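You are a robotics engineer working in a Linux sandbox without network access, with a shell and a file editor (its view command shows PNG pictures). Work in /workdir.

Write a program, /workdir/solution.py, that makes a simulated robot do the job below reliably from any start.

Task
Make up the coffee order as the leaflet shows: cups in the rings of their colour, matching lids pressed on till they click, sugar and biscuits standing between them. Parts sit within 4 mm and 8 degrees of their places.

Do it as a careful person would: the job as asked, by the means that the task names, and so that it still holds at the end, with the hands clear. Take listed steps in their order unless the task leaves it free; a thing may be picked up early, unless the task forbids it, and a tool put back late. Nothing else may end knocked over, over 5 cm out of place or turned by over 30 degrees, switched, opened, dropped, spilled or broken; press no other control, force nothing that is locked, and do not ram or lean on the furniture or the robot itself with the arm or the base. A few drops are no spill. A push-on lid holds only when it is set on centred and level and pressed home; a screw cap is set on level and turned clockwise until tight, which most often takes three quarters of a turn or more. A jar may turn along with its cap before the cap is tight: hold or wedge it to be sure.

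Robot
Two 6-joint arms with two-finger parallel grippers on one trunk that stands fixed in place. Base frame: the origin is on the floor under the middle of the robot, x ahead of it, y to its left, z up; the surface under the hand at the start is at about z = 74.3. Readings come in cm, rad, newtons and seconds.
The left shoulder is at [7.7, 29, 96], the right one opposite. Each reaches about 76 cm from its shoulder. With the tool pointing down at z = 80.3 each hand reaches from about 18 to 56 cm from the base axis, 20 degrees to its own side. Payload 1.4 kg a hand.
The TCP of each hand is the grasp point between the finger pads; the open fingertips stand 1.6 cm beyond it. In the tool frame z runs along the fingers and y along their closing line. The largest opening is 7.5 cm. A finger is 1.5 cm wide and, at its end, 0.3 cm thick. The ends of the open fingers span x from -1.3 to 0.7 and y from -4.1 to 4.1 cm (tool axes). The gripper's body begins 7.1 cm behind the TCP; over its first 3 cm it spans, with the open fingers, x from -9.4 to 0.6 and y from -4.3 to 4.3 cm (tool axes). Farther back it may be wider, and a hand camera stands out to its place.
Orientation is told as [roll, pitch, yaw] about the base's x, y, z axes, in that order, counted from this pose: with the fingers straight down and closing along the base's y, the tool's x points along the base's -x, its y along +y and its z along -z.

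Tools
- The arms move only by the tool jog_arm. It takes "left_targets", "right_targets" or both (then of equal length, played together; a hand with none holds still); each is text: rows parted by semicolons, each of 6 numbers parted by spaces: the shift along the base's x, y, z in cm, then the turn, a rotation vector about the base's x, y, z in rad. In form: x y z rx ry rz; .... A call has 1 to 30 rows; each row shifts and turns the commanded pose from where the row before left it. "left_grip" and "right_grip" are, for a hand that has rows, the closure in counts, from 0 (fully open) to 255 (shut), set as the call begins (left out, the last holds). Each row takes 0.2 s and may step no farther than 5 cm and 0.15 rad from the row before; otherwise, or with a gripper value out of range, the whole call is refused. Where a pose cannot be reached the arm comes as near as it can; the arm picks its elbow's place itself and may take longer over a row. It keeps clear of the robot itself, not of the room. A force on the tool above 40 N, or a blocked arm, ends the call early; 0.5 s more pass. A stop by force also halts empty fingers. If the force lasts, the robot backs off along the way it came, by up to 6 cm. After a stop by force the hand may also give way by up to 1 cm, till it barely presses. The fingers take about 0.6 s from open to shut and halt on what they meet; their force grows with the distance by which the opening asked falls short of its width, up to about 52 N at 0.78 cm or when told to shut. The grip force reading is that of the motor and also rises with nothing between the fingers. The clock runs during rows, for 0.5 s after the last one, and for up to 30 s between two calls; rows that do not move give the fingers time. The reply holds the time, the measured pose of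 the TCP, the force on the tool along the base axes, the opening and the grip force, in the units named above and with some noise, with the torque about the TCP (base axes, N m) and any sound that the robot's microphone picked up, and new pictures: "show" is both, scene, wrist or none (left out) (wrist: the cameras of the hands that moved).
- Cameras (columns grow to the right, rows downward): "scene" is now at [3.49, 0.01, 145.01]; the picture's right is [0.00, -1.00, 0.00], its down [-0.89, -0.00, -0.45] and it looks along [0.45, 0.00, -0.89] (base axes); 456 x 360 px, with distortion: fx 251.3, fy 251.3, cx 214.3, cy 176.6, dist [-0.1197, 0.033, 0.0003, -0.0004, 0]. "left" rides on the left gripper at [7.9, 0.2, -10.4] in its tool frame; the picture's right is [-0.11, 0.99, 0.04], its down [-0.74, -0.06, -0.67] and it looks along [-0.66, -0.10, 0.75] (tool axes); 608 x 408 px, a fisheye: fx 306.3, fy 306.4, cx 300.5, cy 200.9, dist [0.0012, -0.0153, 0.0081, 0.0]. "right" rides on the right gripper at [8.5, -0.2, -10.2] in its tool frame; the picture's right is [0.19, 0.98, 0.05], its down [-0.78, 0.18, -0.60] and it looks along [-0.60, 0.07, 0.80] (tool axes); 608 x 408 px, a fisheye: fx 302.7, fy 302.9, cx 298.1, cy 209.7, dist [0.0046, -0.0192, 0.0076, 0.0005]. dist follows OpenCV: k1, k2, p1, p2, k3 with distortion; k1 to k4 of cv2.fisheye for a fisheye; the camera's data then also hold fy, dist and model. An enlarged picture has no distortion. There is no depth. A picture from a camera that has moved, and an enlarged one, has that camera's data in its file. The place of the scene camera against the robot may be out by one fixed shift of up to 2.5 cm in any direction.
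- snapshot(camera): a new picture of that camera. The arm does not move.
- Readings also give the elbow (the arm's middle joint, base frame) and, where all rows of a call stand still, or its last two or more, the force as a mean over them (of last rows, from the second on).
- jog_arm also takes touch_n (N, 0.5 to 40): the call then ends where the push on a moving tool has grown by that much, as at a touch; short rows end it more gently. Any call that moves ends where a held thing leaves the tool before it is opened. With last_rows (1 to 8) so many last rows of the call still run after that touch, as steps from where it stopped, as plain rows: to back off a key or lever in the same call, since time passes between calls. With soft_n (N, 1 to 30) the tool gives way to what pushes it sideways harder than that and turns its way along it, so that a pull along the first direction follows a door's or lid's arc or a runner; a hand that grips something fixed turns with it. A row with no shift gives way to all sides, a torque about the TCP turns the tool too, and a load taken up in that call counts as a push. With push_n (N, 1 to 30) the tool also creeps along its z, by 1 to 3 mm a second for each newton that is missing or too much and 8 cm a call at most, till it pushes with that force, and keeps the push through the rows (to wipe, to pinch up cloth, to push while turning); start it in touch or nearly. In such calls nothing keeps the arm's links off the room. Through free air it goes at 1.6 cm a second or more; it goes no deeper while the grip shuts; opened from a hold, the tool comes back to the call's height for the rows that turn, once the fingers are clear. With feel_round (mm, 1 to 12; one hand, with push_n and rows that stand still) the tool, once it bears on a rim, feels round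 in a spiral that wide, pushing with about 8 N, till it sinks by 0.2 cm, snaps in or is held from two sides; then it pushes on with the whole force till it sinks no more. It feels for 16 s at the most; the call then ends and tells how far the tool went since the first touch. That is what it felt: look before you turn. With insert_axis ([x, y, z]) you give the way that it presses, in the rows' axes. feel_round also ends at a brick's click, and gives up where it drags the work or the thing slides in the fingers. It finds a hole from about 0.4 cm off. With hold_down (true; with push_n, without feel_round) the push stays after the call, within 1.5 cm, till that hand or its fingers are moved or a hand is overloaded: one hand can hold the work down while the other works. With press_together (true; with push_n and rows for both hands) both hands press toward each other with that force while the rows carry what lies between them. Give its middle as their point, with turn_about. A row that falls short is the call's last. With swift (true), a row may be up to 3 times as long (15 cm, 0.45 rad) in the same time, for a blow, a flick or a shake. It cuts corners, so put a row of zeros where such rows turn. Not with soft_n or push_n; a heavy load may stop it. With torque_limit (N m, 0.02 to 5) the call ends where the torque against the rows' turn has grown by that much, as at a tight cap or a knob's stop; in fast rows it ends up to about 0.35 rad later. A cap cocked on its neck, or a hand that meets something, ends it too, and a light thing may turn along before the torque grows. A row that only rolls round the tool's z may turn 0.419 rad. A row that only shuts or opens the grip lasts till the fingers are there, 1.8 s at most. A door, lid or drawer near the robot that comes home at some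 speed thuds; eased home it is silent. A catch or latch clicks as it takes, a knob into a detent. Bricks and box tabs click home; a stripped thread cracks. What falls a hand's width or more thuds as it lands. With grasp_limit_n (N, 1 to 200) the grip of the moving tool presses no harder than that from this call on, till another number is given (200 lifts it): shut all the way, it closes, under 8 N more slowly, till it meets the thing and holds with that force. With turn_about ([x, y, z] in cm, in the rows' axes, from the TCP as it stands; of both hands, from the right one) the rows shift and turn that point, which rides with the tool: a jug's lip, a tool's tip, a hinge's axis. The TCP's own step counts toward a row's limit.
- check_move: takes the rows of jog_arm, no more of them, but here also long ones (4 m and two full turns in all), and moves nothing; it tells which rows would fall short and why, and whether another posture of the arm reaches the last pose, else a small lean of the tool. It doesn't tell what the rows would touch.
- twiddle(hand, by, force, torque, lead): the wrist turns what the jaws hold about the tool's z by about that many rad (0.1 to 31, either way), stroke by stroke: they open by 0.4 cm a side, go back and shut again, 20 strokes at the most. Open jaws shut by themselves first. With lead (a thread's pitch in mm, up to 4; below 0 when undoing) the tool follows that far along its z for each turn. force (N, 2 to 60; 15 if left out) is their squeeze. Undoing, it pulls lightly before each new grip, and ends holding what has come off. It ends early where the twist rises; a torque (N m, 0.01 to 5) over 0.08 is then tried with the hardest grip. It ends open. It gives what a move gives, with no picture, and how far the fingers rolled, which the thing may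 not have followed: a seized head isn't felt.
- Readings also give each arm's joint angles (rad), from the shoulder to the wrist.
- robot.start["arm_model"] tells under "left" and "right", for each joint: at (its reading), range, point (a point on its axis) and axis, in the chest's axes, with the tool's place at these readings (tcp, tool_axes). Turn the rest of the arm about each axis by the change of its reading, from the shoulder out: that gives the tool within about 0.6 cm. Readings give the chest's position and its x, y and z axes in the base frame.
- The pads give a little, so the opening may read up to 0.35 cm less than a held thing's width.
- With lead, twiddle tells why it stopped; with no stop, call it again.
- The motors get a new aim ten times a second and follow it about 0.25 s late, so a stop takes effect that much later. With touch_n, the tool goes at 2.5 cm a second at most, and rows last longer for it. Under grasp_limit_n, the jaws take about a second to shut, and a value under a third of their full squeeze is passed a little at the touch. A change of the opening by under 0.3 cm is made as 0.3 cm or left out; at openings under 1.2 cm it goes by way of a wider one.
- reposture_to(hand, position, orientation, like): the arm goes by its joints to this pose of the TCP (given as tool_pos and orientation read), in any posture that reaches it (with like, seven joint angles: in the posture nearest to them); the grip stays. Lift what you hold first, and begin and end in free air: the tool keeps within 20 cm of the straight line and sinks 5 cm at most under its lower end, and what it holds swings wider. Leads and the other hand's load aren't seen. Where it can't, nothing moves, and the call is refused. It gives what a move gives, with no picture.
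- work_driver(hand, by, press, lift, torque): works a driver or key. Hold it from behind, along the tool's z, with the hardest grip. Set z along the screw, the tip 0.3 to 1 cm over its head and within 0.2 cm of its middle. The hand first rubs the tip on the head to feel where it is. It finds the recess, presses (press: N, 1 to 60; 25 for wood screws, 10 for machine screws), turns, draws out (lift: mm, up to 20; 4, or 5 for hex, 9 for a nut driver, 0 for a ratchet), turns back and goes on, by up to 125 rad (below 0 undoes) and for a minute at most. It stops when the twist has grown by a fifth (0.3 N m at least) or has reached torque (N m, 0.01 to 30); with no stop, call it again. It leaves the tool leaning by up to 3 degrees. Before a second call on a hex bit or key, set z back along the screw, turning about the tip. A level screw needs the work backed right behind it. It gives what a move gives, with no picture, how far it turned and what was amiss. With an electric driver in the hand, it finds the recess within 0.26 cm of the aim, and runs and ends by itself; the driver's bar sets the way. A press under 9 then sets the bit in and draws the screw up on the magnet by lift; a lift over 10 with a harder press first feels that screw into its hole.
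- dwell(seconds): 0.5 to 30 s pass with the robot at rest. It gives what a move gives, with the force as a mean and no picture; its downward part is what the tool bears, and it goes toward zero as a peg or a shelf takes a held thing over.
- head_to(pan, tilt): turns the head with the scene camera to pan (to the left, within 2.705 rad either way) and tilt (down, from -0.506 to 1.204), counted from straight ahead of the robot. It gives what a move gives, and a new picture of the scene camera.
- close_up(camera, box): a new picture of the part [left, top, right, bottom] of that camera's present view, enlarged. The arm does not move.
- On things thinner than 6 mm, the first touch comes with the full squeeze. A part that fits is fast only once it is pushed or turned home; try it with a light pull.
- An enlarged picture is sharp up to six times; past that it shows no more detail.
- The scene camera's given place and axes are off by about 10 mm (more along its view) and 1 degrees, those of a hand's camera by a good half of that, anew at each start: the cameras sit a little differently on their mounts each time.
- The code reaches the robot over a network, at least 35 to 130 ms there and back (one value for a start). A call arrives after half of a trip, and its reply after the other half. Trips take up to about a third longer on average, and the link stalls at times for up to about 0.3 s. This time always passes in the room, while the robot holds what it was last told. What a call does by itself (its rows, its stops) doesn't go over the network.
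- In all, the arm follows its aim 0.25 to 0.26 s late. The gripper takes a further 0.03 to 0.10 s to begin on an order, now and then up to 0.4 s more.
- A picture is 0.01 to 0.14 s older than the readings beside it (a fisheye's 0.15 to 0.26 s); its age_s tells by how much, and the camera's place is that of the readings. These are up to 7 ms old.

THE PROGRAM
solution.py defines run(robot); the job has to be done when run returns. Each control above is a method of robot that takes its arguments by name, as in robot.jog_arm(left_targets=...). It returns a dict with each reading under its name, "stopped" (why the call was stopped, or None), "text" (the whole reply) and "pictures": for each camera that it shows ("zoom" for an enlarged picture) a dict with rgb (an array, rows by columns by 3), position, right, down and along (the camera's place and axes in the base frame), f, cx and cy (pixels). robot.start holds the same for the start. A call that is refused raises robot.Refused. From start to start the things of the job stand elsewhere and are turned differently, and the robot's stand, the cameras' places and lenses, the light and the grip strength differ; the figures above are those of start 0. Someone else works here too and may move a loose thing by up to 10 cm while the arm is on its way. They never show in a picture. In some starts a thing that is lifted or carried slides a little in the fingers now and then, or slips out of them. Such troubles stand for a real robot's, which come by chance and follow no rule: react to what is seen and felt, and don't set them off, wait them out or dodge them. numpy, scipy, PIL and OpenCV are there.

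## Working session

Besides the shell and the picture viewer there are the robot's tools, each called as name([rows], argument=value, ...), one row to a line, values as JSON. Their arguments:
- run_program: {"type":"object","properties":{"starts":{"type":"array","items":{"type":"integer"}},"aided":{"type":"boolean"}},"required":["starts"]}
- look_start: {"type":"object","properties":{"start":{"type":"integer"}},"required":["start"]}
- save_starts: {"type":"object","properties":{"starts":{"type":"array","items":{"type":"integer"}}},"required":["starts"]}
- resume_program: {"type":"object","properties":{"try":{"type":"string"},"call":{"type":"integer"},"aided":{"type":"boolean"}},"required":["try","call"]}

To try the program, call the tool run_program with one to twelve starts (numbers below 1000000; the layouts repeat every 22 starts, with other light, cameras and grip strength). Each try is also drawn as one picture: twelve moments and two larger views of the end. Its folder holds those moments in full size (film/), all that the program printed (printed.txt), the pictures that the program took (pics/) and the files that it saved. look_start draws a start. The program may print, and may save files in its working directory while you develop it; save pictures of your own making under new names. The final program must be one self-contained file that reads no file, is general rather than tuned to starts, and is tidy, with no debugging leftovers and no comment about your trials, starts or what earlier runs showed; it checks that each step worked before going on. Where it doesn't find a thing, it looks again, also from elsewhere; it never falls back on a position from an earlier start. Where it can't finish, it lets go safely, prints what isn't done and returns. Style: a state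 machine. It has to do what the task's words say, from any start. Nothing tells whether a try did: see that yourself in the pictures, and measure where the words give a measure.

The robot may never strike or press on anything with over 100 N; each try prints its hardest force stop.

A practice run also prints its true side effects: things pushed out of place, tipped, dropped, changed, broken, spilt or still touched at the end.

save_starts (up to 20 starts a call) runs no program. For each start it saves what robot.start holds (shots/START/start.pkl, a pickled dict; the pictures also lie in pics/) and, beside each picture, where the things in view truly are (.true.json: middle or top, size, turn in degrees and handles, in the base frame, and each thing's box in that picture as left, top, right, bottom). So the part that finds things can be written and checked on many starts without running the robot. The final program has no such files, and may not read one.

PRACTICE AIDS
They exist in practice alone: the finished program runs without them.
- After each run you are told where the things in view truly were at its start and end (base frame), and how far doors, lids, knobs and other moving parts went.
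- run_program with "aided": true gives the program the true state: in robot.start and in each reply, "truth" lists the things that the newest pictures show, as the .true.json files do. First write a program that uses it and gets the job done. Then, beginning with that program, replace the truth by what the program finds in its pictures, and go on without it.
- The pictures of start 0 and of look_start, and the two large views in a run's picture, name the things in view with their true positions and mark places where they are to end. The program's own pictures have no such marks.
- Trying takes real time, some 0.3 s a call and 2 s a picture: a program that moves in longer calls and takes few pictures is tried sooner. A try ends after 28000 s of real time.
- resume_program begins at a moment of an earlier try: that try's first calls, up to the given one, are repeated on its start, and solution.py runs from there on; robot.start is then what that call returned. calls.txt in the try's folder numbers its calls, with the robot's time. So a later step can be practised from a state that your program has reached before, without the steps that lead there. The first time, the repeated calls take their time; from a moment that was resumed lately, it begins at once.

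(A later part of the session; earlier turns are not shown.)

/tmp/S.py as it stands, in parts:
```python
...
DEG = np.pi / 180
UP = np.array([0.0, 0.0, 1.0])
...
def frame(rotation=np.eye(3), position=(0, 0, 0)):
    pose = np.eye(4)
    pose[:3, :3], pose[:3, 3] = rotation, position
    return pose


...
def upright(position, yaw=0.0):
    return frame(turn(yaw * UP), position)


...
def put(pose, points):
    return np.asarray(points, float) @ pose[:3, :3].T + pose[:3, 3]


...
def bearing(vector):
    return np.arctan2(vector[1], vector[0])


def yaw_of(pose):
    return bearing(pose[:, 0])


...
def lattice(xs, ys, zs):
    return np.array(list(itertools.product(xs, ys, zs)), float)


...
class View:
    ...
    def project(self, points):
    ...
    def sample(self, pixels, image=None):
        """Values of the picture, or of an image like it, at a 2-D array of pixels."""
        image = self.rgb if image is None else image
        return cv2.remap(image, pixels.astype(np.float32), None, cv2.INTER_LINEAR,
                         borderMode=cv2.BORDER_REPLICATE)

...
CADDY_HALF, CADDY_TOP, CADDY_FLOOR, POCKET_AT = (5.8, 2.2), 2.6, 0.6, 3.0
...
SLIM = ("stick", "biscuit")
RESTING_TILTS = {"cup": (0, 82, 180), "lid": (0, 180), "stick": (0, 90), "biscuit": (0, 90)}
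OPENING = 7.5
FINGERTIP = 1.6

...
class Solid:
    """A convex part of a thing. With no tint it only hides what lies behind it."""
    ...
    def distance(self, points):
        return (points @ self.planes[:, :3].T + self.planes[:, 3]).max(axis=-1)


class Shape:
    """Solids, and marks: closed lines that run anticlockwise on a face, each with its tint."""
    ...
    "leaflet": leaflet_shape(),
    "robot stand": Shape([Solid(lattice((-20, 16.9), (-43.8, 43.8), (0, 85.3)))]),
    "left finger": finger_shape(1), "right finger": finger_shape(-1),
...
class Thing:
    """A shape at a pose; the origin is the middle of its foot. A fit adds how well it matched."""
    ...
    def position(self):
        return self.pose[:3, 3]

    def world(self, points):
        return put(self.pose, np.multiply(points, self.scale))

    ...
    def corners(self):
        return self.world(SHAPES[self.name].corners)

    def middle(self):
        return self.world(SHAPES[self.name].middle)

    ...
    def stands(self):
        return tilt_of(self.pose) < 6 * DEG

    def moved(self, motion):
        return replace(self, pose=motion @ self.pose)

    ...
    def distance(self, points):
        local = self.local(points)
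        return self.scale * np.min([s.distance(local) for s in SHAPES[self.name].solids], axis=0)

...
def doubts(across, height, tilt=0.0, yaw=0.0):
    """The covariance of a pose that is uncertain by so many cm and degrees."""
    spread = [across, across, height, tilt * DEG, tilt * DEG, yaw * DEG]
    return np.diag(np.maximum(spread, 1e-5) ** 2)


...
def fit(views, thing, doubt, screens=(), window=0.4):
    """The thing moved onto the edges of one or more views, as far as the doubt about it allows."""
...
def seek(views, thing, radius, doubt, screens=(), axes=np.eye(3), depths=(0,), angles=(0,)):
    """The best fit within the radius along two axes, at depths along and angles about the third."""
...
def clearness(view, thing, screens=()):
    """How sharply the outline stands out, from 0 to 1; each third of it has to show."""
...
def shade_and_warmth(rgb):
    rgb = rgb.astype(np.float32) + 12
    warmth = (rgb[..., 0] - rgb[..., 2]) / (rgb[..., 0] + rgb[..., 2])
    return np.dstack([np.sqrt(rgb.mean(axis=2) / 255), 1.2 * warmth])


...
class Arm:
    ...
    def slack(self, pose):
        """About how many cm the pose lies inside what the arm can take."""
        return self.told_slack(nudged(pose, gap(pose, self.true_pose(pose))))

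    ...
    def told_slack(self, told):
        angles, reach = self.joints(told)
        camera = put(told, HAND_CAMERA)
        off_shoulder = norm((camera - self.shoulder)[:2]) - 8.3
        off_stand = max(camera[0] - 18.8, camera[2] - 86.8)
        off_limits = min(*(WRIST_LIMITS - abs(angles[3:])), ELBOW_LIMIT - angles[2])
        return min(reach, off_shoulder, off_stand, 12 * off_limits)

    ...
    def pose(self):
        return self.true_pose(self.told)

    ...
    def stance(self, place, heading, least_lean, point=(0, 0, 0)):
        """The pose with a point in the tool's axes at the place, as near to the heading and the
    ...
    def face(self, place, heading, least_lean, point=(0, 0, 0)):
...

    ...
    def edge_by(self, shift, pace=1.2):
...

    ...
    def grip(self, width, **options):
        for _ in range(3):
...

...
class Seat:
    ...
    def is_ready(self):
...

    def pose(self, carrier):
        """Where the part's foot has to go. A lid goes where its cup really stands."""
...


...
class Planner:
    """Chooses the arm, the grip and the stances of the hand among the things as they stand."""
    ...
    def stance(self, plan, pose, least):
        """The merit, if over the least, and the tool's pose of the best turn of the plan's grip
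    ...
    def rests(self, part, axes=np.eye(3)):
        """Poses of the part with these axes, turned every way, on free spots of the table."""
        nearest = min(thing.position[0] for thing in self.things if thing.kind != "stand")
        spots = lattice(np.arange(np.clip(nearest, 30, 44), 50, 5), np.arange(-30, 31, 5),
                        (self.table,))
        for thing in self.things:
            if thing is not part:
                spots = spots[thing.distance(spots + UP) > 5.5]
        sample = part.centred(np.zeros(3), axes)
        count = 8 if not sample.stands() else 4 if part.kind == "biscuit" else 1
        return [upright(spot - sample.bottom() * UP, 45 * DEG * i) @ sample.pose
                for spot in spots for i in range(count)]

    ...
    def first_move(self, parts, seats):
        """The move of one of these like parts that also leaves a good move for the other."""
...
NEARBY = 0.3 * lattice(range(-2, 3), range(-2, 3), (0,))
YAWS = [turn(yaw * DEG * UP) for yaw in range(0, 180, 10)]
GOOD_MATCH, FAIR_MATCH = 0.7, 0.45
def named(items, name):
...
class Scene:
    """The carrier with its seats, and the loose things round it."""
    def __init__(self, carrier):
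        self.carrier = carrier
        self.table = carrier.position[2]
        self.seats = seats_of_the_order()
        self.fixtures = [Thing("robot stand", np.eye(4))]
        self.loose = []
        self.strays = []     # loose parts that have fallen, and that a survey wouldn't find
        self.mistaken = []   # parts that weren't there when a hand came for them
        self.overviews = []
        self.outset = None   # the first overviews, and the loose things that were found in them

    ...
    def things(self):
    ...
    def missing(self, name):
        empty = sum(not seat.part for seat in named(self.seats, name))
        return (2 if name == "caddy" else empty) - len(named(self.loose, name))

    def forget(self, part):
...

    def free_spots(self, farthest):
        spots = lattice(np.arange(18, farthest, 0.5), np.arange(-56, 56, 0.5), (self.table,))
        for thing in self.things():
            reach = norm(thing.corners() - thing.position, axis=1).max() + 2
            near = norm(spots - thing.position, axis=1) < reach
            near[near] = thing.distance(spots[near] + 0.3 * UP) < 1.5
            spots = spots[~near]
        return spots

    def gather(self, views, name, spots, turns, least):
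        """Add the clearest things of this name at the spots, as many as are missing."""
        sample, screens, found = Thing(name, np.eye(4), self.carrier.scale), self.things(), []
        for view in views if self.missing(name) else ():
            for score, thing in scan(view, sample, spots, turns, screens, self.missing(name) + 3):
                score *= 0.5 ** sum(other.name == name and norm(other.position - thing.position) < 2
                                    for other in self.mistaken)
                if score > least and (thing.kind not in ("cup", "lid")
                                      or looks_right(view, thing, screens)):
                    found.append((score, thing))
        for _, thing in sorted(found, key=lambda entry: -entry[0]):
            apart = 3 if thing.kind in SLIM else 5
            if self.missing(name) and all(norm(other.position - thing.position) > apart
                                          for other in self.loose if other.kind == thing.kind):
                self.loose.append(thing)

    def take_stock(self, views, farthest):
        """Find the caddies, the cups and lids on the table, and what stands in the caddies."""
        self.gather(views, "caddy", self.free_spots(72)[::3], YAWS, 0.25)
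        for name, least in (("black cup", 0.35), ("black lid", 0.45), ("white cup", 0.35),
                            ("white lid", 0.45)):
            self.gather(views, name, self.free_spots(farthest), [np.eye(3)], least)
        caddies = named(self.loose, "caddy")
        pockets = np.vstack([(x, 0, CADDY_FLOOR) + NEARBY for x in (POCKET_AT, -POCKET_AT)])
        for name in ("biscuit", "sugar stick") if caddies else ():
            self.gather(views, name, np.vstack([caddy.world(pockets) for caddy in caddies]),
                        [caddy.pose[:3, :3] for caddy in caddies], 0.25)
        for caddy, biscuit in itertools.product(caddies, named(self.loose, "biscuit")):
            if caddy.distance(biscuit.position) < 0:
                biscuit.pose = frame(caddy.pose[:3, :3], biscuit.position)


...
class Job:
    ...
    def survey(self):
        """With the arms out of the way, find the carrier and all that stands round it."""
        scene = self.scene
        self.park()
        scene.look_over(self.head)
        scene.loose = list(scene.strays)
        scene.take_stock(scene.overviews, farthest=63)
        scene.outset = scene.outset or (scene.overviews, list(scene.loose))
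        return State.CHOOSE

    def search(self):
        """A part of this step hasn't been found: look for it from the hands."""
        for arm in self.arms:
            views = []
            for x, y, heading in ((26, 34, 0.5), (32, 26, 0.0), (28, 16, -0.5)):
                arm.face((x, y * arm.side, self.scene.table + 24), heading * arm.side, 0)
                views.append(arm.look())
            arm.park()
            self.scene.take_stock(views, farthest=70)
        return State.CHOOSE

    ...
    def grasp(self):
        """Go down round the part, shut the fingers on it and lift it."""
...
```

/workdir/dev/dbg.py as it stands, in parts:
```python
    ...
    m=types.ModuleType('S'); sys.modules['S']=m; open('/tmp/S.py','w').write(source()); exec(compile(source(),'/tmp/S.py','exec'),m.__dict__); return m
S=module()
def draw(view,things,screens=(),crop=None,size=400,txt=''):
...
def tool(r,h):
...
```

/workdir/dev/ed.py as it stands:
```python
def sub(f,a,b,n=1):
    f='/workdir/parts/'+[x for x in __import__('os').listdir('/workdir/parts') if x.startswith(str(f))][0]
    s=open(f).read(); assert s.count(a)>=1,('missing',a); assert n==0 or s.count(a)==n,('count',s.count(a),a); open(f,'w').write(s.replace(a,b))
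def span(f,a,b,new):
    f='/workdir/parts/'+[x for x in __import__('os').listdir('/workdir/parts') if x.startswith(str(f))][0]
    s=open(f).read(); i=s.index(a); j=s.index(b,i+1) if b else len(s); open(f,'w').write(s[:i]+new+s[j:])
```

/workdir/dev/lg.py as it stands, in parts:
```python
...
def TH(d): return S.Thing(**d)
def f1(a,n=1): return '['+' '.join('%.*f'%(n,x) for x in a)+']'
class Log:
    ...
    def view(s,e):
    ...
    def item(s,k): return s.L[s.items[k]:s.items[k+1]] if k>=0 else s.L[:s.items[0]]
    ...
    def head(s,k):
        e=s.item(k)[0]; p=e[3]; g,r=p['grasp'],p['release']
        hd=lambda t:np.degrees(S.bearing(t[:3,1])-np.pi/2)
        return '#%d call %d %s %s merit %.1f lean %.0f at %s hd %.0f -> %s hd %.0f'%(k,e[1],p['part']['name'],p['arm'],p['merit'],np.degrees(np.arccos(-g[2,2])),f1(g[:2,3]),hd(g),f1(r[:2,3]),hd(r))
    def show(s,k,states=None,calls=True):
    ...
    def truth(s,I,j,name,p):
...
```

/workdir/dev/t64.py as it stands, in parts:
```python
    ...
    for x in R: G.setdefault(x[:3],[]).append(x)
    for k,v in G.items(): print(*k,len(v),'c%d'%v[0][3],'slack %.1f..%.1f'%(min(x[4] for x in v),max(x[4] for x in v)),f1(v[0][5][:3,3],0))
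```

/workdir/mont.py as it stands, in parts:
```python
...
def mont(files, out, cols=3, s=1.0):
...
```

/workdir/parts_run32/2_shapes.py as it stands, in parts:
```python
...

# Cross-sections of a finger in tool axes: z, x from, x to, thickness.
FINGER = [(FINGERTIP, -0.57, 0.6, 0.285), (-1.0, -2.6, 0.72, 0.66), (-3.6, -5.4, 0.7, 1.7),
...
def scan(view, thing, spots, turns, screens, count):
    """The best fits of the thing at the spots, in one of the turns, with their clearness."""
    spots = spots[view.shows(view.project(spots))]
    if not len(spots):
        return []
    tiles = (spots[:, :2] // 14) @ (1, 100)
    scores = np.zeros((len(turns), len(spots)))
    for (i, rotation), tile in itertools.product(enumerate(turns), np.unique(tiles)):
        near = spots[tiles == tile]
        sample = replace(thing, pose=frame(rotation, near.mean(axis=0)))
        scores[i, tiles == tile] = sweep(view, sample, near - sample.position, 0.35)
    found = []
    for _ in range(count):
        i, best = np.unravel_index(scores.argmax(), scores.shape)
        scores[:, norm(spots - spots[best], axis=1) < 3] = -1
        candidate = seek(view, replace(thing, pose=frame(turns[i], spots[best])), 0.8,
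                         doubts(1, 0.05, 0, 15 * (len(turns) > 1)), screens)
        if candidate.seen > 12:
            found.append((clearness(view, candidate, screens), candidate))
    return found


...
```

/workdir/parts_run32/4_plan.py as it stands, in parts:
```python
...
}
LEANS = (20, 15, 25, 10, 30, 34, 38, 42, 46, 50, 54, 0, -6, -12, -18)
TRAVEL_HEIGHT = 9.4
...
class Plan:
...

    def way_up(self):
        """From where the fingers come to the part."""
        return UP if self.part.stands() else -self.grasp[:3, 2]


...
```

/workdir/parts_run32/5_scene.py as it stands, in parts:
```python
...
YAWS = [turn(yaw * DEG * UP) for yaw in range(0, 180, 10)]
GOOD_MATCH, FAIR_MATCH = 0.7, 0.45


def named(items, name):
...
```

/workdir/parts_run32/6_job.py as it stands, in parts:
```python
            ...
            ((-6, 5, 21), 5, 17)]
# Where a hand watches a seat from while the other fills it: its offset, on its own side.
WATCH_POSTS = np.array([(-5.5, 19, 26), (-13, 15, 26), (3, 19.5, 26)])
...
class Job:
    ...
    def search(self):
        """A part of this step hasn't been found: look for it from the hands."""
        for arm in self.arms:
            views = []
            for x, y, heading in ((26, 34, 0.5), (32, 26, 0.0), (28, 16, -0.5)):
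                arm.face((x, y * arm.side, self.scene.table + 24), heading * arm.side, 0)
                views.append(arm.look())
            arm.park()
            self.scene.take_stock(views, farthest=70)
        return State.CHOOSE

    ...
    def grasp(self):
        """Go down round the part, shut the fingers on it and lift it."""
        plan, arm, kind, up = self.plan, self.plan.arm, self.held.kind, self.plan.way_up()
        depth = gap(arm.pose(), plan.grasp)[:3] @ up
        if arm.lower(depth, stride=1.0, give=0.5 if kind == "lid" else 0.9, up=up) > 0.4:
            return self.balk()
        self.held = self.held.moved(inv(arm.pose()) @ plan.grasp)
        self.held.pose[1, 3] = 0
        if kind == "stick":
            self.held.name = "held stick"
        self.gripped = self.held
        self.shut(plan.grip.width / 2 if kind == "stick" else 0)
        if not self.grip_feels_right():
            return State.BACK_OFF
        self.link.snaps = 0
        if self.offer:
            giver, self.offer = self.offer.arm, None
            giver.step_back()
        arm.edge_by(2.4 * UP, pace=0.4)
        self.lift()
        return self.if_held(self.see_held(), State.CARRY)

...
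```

View /workdir/v/a.png

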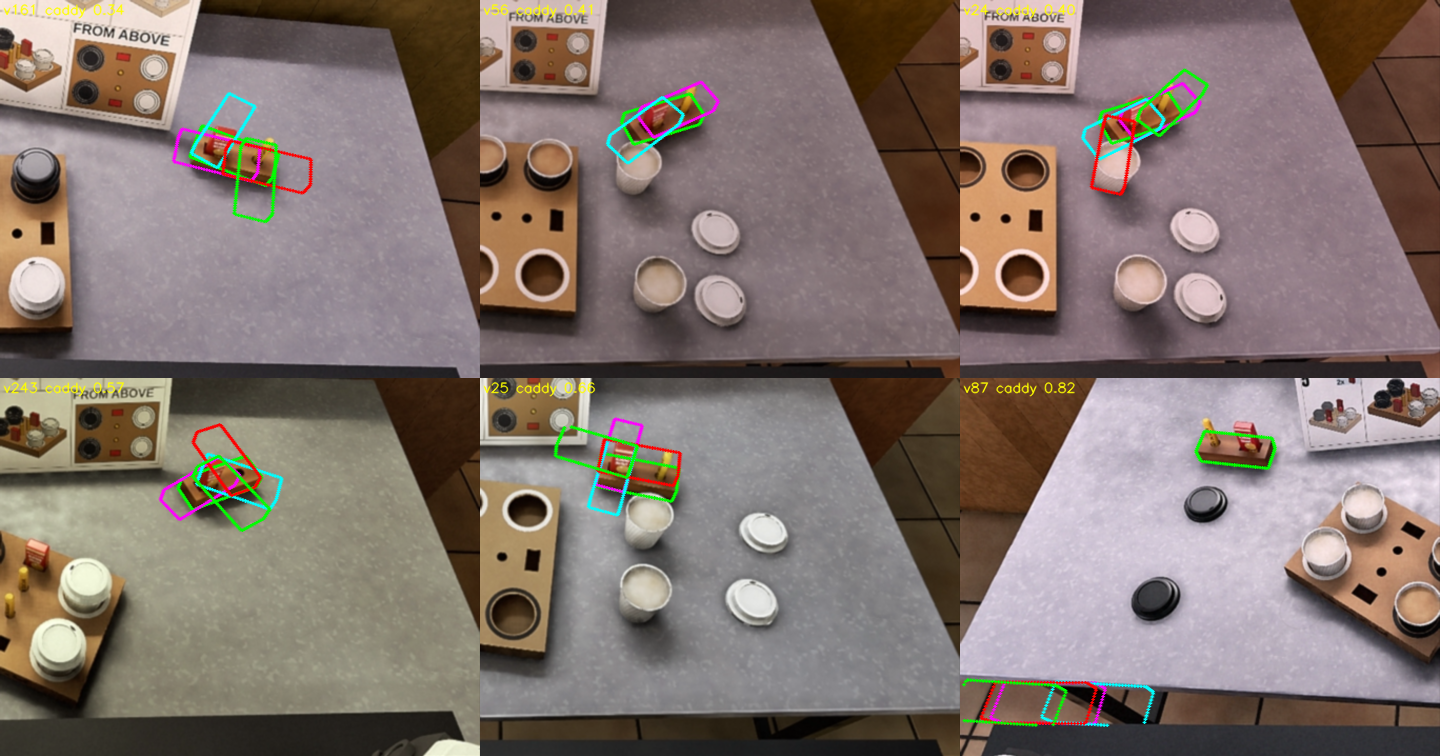

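```bash
cd /workdir/dev && export OMP_NUM_THREADS=1 && python3 - <<'EOF'
from ed import *
span(5,'    def free_spots(','    def gather(','''    def free_spots(self, nearest, farthest):
        spots = lattice(np.arange(nearest, farthest, 0.5), np.arange(-56, 56, 0.5), (self.table,))
        for thing in self.things():
            reach = norm(thing.corners() - thing.position, axis=1).max() + 2
            near = norm(spots - thing.position, axis=1) < reach
            near[near] = thing.distance(spots[near] + 0.3 * UP) < 1.5
            spots = spots[~near]
        return spots

''')
span(5,'    def take_stock(','','''    def find_caddies(self, views):
        """Find the caddies and what stands in them. A strip of brown floor can look like a caddy,
        so of all that do, those two are kept in which most parts stand."""
        self.gather(views, "caddy", self.free_spots(18, 76), YAWS, 0.22)
        caddies = named(self.loose, "caddy")
        pockets = np.vstack([(x, 0, CADDY_FLOOR) + NEARBY for x in (POCKET_AT, -POCKET_AT)])
        for name in ("biscuit", "sugar stick") if caddies else ():
            self.gather(views, name, np.vstack([caddy.world(pockets) for caddy in caddies]),
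                        [caddy.pose[:3, :3] for caddy in caddies], 0.25)
        stock = Counter()
        for caddy, part in itertools.product(caddies, self.loose):
            if part.kind in SLIM and part not in self.strays and caddy.distance(part.position) < 0:
                part.pose = frame(caddy.pose[:3, :3], part.position)
                stock[caddy] += 1
        for caddy in sorted(caddies, key=lambda each: -stock[each])[2:]:
            self.forget(caddy)

    def take_stock(self, views, nearest, farthest):
        """Find the caddies with their parts, and the cups and lids that stand so far ahead."""
        self.find_caddies(views)
        for name, least in (("black cup", 0.35), ("black lid", 0.45), ("white cup", 0.35),
                            ("white lid", 0.45)):
            self.gather(views, name, self.free_spots(nearest, farthest), [np.eye(3)], least)


''')
sub(5,'return (2 if name == "caddy" else empty)','return (5 if name == "caddy" else empty)')
sub(6,'scene.take_stock(scene.overviews, farthest=63)','scene.take_stock(scene.overviews, nearest=18, farthest=63)')
sub(6,'self.scene.take_stock(views, farthest=70)','self.scene.take_stock(views, nearest=12, farthest=70)')
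sub(2,'''    "robot stand": Shape([Solid(lattice((-20, 16.9), (-43.8, 43.8), (0, 85.3)))]),''','''    "plate": Shape([Solid(lattice((-20, PLATE_EDGE), (-43.8, 43.8), (82.5, 85.3)))]),''')
sub(2,'''OPENING = 7.5
''','''PLATE_EDGE = 16.9  # of the plate on which the arms stand; it may overhang the table
OPENING = 7.5
''')
sub(5,'Thing("robot stand", np.eye(4))','Thing("plate", np.eye(4))')
sub(4,'thing.kind != "stand"','thing.kind != "plate"')
sub(3,'''        off_stand = max(camera[0] - 18.8, camera[2] - 86.8)''','''        off_plate = max(camera[0] - 18.8, camera[2] - 86.8)''')
sub(3,'off_shoulder, off_stand,','off_shoulder, off_plate,')
EOF
sed -i "s/^S=module()/S=module(); S.SHAPES['robot stand']=S.SHAPES['plate']/" dbg.py
cat > t117.py <<'EOF'
from lg import *
from multiprocessing import Pool
import time
def scene_at(g,i):
    e=g.L[i]; j=max(k for k in range(i) if g.L[k][0]=='state' and g.L[k][2]=='survey')
    E=[x for x in g.L[j:i] if x[0]=='scan' and x[3]['name']=='caddy'][:2]
    sc=S.Scene(TH(e[4]))
    for t in E[0][4][1:]:
        t=TH(t)
        if t.name=='leaflet': sc.fixtures.append(t)
        for s in sc.seats:
            if s.kind==t.kind and S.norm(s.pose(sc.carrier)[:3,3]-t.position)<1: s.part=t.moved(S.inv(sc.carrier.pose))
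    return sc,[g.view(x) for x in E]
def one(d):
    r,s=re.match(r'.*/(\d+)_start(\d+)/',d).groups(); g=Log(r+':'+s); out=[]
    I=[i for i,e in enumerate(g.L) if e[0]=='state' and e[2]=='choose' and g.L[i-1][0]=='scan']
    for i in [I[k] for k in (0,2,9,10) if k<len(I)]:
        if [e for e in g.L[:i] if e[0]=='state'][-1][2]!='survey': continue
        sc,views=scene_at(g,i); t0=time.process_time(); sc.take_stock(views,18,63); old=[TH(t) for t in g.L[i][6]]
        same=lambda a,b:a.name==b.name and S.norm(a.position-b.position)<.7
        d=['+%s%s'%(a.name,f1(a.position[:2])) for a in sc.loose if not any(same(a,b) for b in old)]+['-%s%s'%(a.name,f1(a.position[:2])) for a in old if not any(same(a,b) for b in sc.loose)]
        m=min(t.match for t in sc.loose if t.name=='caddy')
        if d or m<.62: out.append('%s:%s c%d m%.2f %.1fs %s'%(r,s,g.L[i][1],m,time.process_time()-t0,' '.join(d)))
    return out
if __name__=='__main__':
    D=[d for d in sorted(glob.glob('/workdir/runs/0*/log.pkl')) if int(d.split('/')[3][:3]) in map(int,sys.argv[1:])]
    with Pool(2) as P:
        for o in P.imap(one,D): 
            for x in o: print(x,flush=True)
EOF
timeout 570 python3 t117.py 22 23 32
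```

```text
022:161 c461 m0.75 2.6s +caddy[46.3 -28.9] +biscuit[46.8 -26.1] +sugar stick[45.2 -31.9]
023:202 c510 m0.62 3.1s 
023:207 c42 m0.40 3.6s 
023:207 c131 m0.40 3.3s 
032:309 c406 m0.71 3.0s +caddy[59.0 33.5] +biscuit[60.7 31.6] +sugar stick[56.9 35.8] -caddy[19.8 -1.5]
032:309 c494 m0.75 3.1s +caddy[59.0 33.6] +biscuit[60.8 31.6] +sugar stick[56.9 35.8] -caddy[19.8 -1.5]
032:313 c496 m0.80 2.8s +caddy[61.8 33.8] +biscuit[61.3 31.2] +sugar stick[62.2 36.8] -caddy[19.7 -2.3]
```

```bash
cd /workdir/dev && export OMP_NUM_THREADS=1 && cat > t118.py <<'EOF'
from t117 import *
ims=[]
for r,c in(('23:207',42),('23:207',131),('23:202',510),('22:185',None)):
    g=Log(r); i=[j for j,e in enumerate(g.L) if e[0]=='state' and e[2]=='choose' and (c is None or e[1]==c)][0]
    sc,views=scene_at(g,i); scr=sc.things(); sc.take_stock(views,18,63)
    t=min([t for t in sc.loose if t.name=='caddy'],key=lambda t:t.match); v=views[int(t.position[1]<0)]
    u=S.seek(v,t,.8,S.doubts(1,.05,0,15),scr,angles=np.array([-10,0,10])*S.DEG)
    w=S.fit(v,t,S.doubts(1,.05,0,15),scr,window=1)
    print(r,[(round(float(x.match),2),round(float(S.clearness(v,x,scr)),2),round(np.degrees(S.yaw_of(x.pose)))) for x in(t,u,w)])
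    ims.append(draw(v,[t,u],crop=1.4,size=380))
mont(ims,'/workdir/v/a.png',4)
EOF
python3 t118.py
```

```text
23:207 [(0.4, 0.25, 110), (0.64, 0.36, 118), (0.4, 0.25, 110)]
23:207 [(0.4, 0.24, 109), (0.65, 0.36, 118), (0.41, 0.25, 109)]
23:202 [(0.62, 0.3, 112), (0.62, 0.3, 112), (0.61, 0.3, 112)]
22:185 [(0.71, 0.41, 118), (0.72, 0.41, 118), (0.68, 0.39, 118)]
```

View /workdir/v/a.png

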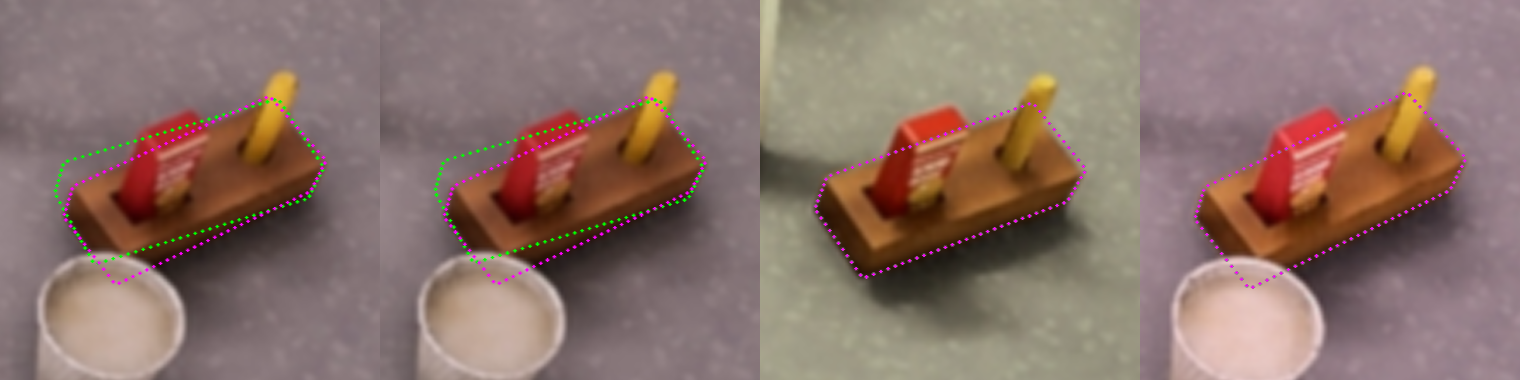

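```bash
cd /workdir/dev && export OMP_NUM_THREADS=1 && python3 - <<'EOF'
from ed import *
sub(5,'return (5 if name == "caddy" else empty)','return (CADDY_CANDIDATES if name == "caddy" else empty)')
sub(5,'GOOD_MATCH, FAIR_MATCH = 0.7, 0.45\n','GOOD_MATCH, FAIR_MATCH = 0.7, 0.45\nCADDY_CANDIDATES = 8\n')
sub(5,'YAWS, 0.22)','YAWS, 0.15)')
sub(2,'''    found = []
    for _ in range(count):
        i, best''','''    found, angles = [], np.array([-10, 0, 10] if len(turns) > 1 else [0]) * DEG
    for _ in range(count):
        i, best''')
sub(2,'''doubts(1, 0.05, 0, 15 * (len(turns) > 1)), screens)''','''doubts(1, 0.05, 0, 15 * (len(turns) > 1)), screens, angles=angles)''')
sub(4,'0, -6, -12, -18)','0, -6, -12, -18, -24, -29)')
sub(4,'''    def way_up(self):
        """From where the fingers come to the part."""
        return UP if self.part.stands() else -self.grasp[:3, 2]
''','''    def under_plate(self):
        """How far the part has to come ahead before it can be lifted past the robot's plate."""
        return max(0.0, PLATE_EDGE + 1 - self.part.corners()[:, 0].min())

    def way_up(self):
        """From where the fingers come to the part."""
        return UP if self.part.stands() and not self.under_plate() else -self.grasp[:3, 2]
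''')
sub(6,'''        arm.edge_by(2.4 * UP, pace=0.4)
''','''        if plan.under_plate():
            arm.edge_by(1.2 * UP, pace=0.4)
            arm.edge_by((plan.under_plate() + 0.5, 0, 0))
        arm.edge_by(2.4 * UP, pace=0.4)
''')
EOF
cat > t119.py <<'EOF'
from t117 import *
g=Log('32:315'); a=g.arm(g.item(5)[0]); z=73.67
for x,y,h,hd,lean in((26,34,24,.5,0),(30,26,17,0,-30),(30,26,20,0,-24),(28,26,18,0,-24),(32,26,18,0,-24),(28,26,20,0,-18),(28,26,22,0,-15)):
    P=a.stance(np.array((x,-y,z+h)),-hd,lean); print(x,y,h,lean,'slack %.1f'%a.slack(P),'lean %.0f'%np.degrees(np.arcsin(P[0,2])),S.put(P,S.HAND_CAMERA))
i=[j for j,e in enumerate(g.L) if e[0]=='state' and e[2]=='choose' and e[1]==371][0]
sc,views=scene_at(g,i); sc.take_stock(views,18,63); base=list(sc.loose)
e=g.L[i]; arms=[g.arm((0,0,0,dict(arm=n),0,e[5])) for n in('left','right')]
for name in('white lid','white cup'):
  seats=[s for s in sc.seats if s.name=='white lid' and not s.part]
  if 'cup' in name: seats=[seats[0].under]; seats[0].part=None
  for y in(-42,-32,-22,-14):
    row=[]
    for x in(13,15,16,17.3,19,21,23):
        p=S.Thing(name,S.upright((x,y,z)),sc.carrier.scale); sc.loose=base+[p]; t0=time.time()
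        q=S.Planner(arms,sc.carrier,sc.things()).first_move([p],seats)
        row.append('%s m%.1f l%3.0f h%4.0f %s %2.0fs'%(q.arm.name[0],q.merit,np.degrees(np.arcsin(q.grip.tool[0,2])),np.degrees(S.bearing(q.grasp[:,1])-np.pi/2),'S' if q.seat else 'r',time.time()-t0) if q.merit>0 else '-'*18+' %3.0fs'%(time.time()-t0))
    print(name[6:],y,' | '.join(row),flush=True)
EOF
timeout 570 python3 t119.py
```

```text
26 34 24 0 slack 2.2 lean 0 [ 17.93 -29.59 108.67]
30 26 17 -30 slack 1.3 lean -21 [ 25.35 -26.   104.24]
30 26 20 -24 slack 1.2 lean -15 [ 23.96 -26.   106.68]
28 26 18 -24 slack 1.3 lean -21 [ 23.35 -26.   105.24]
32 26 18 -24 slack 1.0 lean -18 [ 26.65 -26.   104.97]
28 26 20 -18 slack 1.5 lean -15 [ 21.96 -26.   106.68]
28 26 22 -15 slack 1.1 lean -12 [ 21.29 -26.   108.34]
lid -42 r m0.2 l-24 h -84 S  1s | r m0.2 l-24 h -84 S  1s | r m0.5 l-18 h -12 S  0s | r m0.9 l -6 h -12 S  0s | r m1.0 l -6 h -24 S  0s | r m1.0 l -6 h -48 S  0s | r m1.0 l -6 h -60 S  0s
lid -32 r m0.0 l-29 h -84 S  1s | r m0.0 l-29 h -36 S  1s | r m0.0 l-29 h -12 S  1s | r m0.2 l-24 h -12 S  1s | r m0.5 l-18 h -24 S  0s | r m0.7 l -6 h  24 S  0s | r m1.0 l -6 h -12 S  0s
lid -22 l m0.0 l-29 h  24 S  2s | r m0.2 l-24 h   0 S  2s | r m0.5 l-18 h   0 S  0s | r m0.8 l -6 h   0 S  0s | r m1.0 l -6 h   0 S  0s | l m1.0 l 46 h-144 S  0s | l m1.1 l 42 h-120 S  0s
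lid -14 l m0.0 l-29 h   0 S  2s | l m0.2 l-24 h   0 S  2s | l m0.5 l-18 h   0 S  1s | r m0.8 l -6 h   0 S  0s | r m1.0 l -6 h  12 S  0s | l m1.1 l 42 h-156 S  0s | l m1.1 l 42 h-156 S  0s
cup -42 r m0.1 l-18 h -60 S  2s | r m0.3 l-18 h -48 S  0s | r m0.5 l-12 h -60 S  0s | r m0.7 l-12 h -12 S  0s | r m1.2 l  0 h   0 S  0s | r m1.6 l 10 h   0 S  0s | r m1.6 l 10 h -12 S  0s
cup -32 ------------------   2s | ------------------   2s | ------------------   2s | r m0.0 l-29 h   0 S  2s | r m0.2 l-24 h -12 S  2s | r m0.7 l-12 h  24 S  0s | r m1.2 l  0 h -36 S  0s
cup -22 ------------------   2s | ------------------   2s | r m0.0 l-29 h   0 S  2s | r m0.5 l-18 h   0 S  1s | r m1.0 l -6 h   0 S  0s | r m1.2 l  0 h   0 S  0s | r m1.6 l 10 h   0 S  0s
cup -14 ------------------   2s | ------------------   2s | r m0.0 l-29 h   0 S  2s | l m0.5 l-18 h   0 S  1s | l m1.2 l  0 h   0 S  0s | r m1.6 l 10 h   0 S  0s | r m1.6 l 10 h  24 S  0s
```

```bash
cd /workdir/dev && export OMP_NUM_THREADS=1 && python3 - <<'EOF'
from ed import *
sub(2,'''    "plate": Shape([Solid(lattice((-20, PLATE_EDGE), (-43.8, 43.8), (82.5, 85.3)))]),''','''    "plate": plate_shape(),''')
sub(2,'''# Cross-sections of a finger''','''def plate_shape():
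    """The plate on which the arms stand, with the room under it that no hand can enter."""
    section = [(-20, 85.3), (PLATE_EDGE, 85.3), (PLATE_EDGE, 81), (9, 70), (-20, 70)]
    return Shape([Solid([(x, y, z) for x, z in section for y in (-43.8, 43.8)])])


# Cross-sections of a finger''')
sub(2,'PLATE_EDGE = 16.9  # of the plate on which the arms stand; it may overhang the table','PLATE_EDGE = 16.9')
sub(6,'''            for x, y, heading in ((26, 34, 0.5), (32, 26, 0.0), (28, 16, -0.5)):
                arm.face((x, y * arm.side, self.scene.table + 24), heading * arm.side, 0)
''','''            for x, y, height, heading, lean in SEARCH_POSTS:
                arm.face((x, y * arm.side, self.scene.table + height), heading * arm.side, lean)
''')
sub(6,'''# Where a hand watches a seat''','''# Where a hand searches the table from: its place on its own side, its heading and its lean.
SEARCH_POSTS = [(26, 34, 24, 0.5, 0), (32, 26, 24, 0.0, 0), (26, 26, 18, 0.0, -24),
                (28, 16, 24, -0.5, 0)]
# Where a hand watches a seat''')
EOF
sed -i 's/(28,26,22,0,-15)/(26,26,18,0,-24)/' t119.py; timeout 570 python3 t119.py | tail -9; cat > t120.py <<'EOF'
from t117 import *
def mc(d):
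    r,s=re.match(r'.*/(\d+)_start(\d+)/',d).groups(); g=Log(r+':'+s); rng=np.random.default_rng(int(s)); out=[]; n=0
    I=[i for i,e in enumerate(g.L) if e[0]=='state' and e[2]=='choose']
    for i in I[:8]:
        e=g.L[i]; nx=g.L[i+1]
        if nx[2]!='approach' or nx[3]['part']['name'][-3:] not in('cup','lid'): continue
        sc,views=scene_at(g,i); loose=[TH(t) for t in e[6]]; arms=[g.arm((0,0,0,dict(arm=n),0,e[5])) for n in('left','right')]
        p=min(loose,key=lambda t:S.norm(t.position-nx[3]['part']['pose'][:3,3])); rest=[t for t in loose if t is not p]
        for _ in range(8):
            a=rng.uniform(0,6.28); q=p.moved(S.frame(position=rng.uniform(5,10)*np.array([np.cos(a),np.sin(a),0]))); sc.loose=rest
            gap=min(t.distance(q.corners()).min() for t in sc.things() if t.name!='plate')
            if gap<0.5: continue
            sc.loose=rest+[q]; n+=1
            pl=S.Planner(arms,sc.carrier,sc.things()).first_move([q],[x for x in sc.seats if x.name==q.name and x.is_ready()])
            if pl.merit<=0: out.append('%s %s gap %.1f %s'%(q.name,f1(q.position[:2],0),gap,min(sc.things()[:-3]+sc.things()[-1:],key=lambda t:t.distance(q.corners()).min()).name))
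    return s,n,out
if __name__=='__main__':
    D=[d for d in sorted(glob.glob('/workdir/runs/032*/log.pkl'))]
    with Pool(2) as P:
        for o in P.imap(mc,D): print(*o,flush=True)
EOF
timeout 500 python3 t120.py
```

```text
26 26 18 -24 slack 1.1 lean -24 [ 22.07 -26.   105.46]
lid -42 r m0.0 l-29 h -36 S  2s | r m0.2 l-24 h -12 S  1s | r m0.5 l-18 h -12 S  0s | r m0.9 l -6 h -12 S  0s | r m1.0 l -6 h -24 S  0s | r m1.0 l -6 h -48 S  0s | r m1.0 l -6 h -60 S  0s
lid -32 ------------------   1s | ------------------   2s | r m0.0 l-29 h -12 S  2s | r m0.2 l-24 h -12 S  1s | r m0.5 l-18 h -24 S  0s | r m0.7 l -6 h  24 S  0s | r m1.0 l -6 h -12 S  0s
lid -22 ------------------   2s | r m0.2 l-24 h   0 S  2s | r m0.5 l-18 h   0 S  1s | r m0.8 l -6 h   0 S  0s | r m1.0 l -6 h   0 S  0s | l m1.0 l 46 h-144 S  0s | l m1.1 l 42 h-120 S  0s
lid -14 ------------------   2s | l m0.2 l-24 h   0 S  2s | l m0.5 l-18 h   0 S  1s | r m0.8 l -6 h   0 S  1s | r m1.0 l -6 h  12 S  0s | l m1.1 l 42 h-156 S  0s | l m1.1 l 42 h-156 S  0s
cup -42 ------------------   2s | r m0.3 l-18 h -36 S  1s | r m0.4 l-12 h -24 S  1s | r m0.7 l-12 h -24 S  0s | r m1.2 l  0 h   0 S  0s | r m1.6 l 10 h   0 S  0s | r m1.6 l 10 h -12 S  0s
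cup -32 ------------------   2s | ------------------   2s | ------------------   2s | r m0.0 l-29 h   0 S  2s | r m0.2 l-24 h   0 S  2s | r m0.7 l-12 h  24 S  0s | r m1.2 l  0 h -36 S  0s
cup -22 ------------------   2s | ------------------   2s | ------------------   2s | r m0.1 l-24 h   0 S  2s | r m1.0 l -6 h   0 S  0s | r m1.2 l  0 h   0 S  0s | r m1.6 l 10 h   0 S  0s
cup -14 ------------------   2s | ------------------   2s | ------------------   2s | l m0.1 l-24 h   0 S  2s | l m1.2 l  0 h   0 S  0s | r m1.6 l 10 h   0 S  0s | r m1.6 l 10 h  24 S  0s
308 56 ['black cup [17 17] gap 7.8 carrier']
309 52 []
310 56 []
311 58 []
312 47 ['white cup [16 -22] gap 9.0 white lid']
313 47 []
314 50 []
315 55 ['black cup [15 27] gap 10.7 carrier', 'black cup [15 25] gap 9.5 carrier']
316 45 []
34 51 []
36 51 []
38 52 []
```

```bash
cd /workdir/dev && export OMP_NUM_THREADS=1 && cat > t121.py <<'EOF'
from lg import *
out=[]
for d in sorted(glob.glob('/workdir/runs/0*/log.pkl')):
    r,s=re.match(r'.*/(\d+)_start(\d+)/',d).groups()
    if int(r)<17: continue
    g=Log(r+':'+s)
    for j,e in enumerate(g.L):
        if e[0]=='locate' and 'stick' in e[5]['name']:
            f=TH(e[5]); t=g.truth(g.L,j,f.name,f.middle()); ys=[]
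            for n,p in e[1][-3:]:
                v=g.view((0,n,p)); c=v.sample(v.project(f.world(np.outer(np.linspace(.7,6.7,9),S.UP)))[None])[0]
                ys.append(np.median(S.shade_and_warmth(c[None])[0,:,1]))
            out.append((np.median(ys),'%s:%s m%.2f d%s %s'%(r,s,f.match,'%.1f'%S.norm(f.middle()-t['centre']) if t else '?',f1(ys,2))))
print(' | '.join(x for _,x in sorted(out) if float(x.split()[1][1:])>.7))
EOF
python3 t121.py
```

```text
032:313 m0.80 d? [0.01 0.34 0.05] | 032:313 m0.83 d? [0.30 0.27 0.22] | 032:313 m0.79 d? [0.32 0.38 0.37] | 020:154 m0.95 d0.8 [0.41 0.45 0.39] | 027:95 m0.80 d0.5 [0.49 0.60 0.45] | 020:159 m1.00 d0.4 [0.52 0.51 0.52] | 020:154 m0.97 d0.8 [0.57 0.60 0.53] | 027:200 m0.93 d0.5 [0.57 0.61 0.57] | 020:156 m0.88 d1.4 [0.57 0.63 0.59] | 020:159 m0.88 d0.4 [0.58 0.60 0.63] | 027:12 m0.81 d0.8 [0.64 0.40 0.68] | 027:16 m0.99 d0.5 [0.66 0.70 0.66] | 032:313 m0.96 d? [0.68 0.60 0.70] | 032:309 m0.98 d? [0.69 0.68 0.66] | 032:309 m0.83 d? [0.69 0.64 0.68] | 032:313 m0.94 d? [0.69 0.56 0.70] | 020:158 m1.00 d0.9 [0.69 0.73 0.70] | 027:12 m0.97 d0.3 [0.76 0.80 0.67] | 020:157 m0.90 d1.1 [0.72 0.76 0.83] | 020:155 m0.94 d0.9 [0.76 -0.01 0.80]
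```

```bash
cd /workdir/dev && export OMP_NUM_THREADS=1 && sed -i 's/ys.append(np.median(S.shade_and_warmth(c\[None\])\[0,:,1\]))/ys.append(np.quantile((c[:,1]-c[:,2])\/(c[:,1]+c[:,2]+24),.6))/' t121.py && python3 t121.py
```

```text
032:313 m0.80 d? [-0.01 0.14 0.00] | 032:313 m0.83 d? [0.13 0.10 0.10] | 032:313 m0.79 d? [0.14 0.15 0.15] | 020:154 m0.95 d0.8 [0.31 0.33 0.30] | 020:159 m1.00 d0.4 [0.35 0.36 0.36] | 020:154 m0.97 d0.8 [0.40 0.41 0.40] | 027:200 m0.93 d0.5 [0.40 0.42 0.40] | 020:159 m0.88 d0.4 [0.40 0.41 0.41] | 020:156 m0.88 d1.4 [0.44 0.47 0.42] | 032:313 m0.94 d? [0.44 0.40 0.45] | 032:313 m0.96 d? [0.44 0.38 0.45] | 027:95 m0.80 d0.5 [0.40 0.47 0.46] | 032:309 m0.98 d? [0.48 0.48 0.47] | 032:309 m0.83 d? [0.49 0.43 0.49] | 027:12 m0.81 d0.8 [0.49 0.18 0.50] | 027:16 m0.99 d0.5 [0.50 0.51 0.48] | 020:158 m1.00 d0.9 [0.49 0.53 0.51] | 027:12 m0.97 d0.3 [0.54 0.58 0.47] | 020:157 m0.90 d1.1 [0.56 0.58 0.62] | 020:155 m0.94 d0.9 [0.58 0.01 0.61]
```

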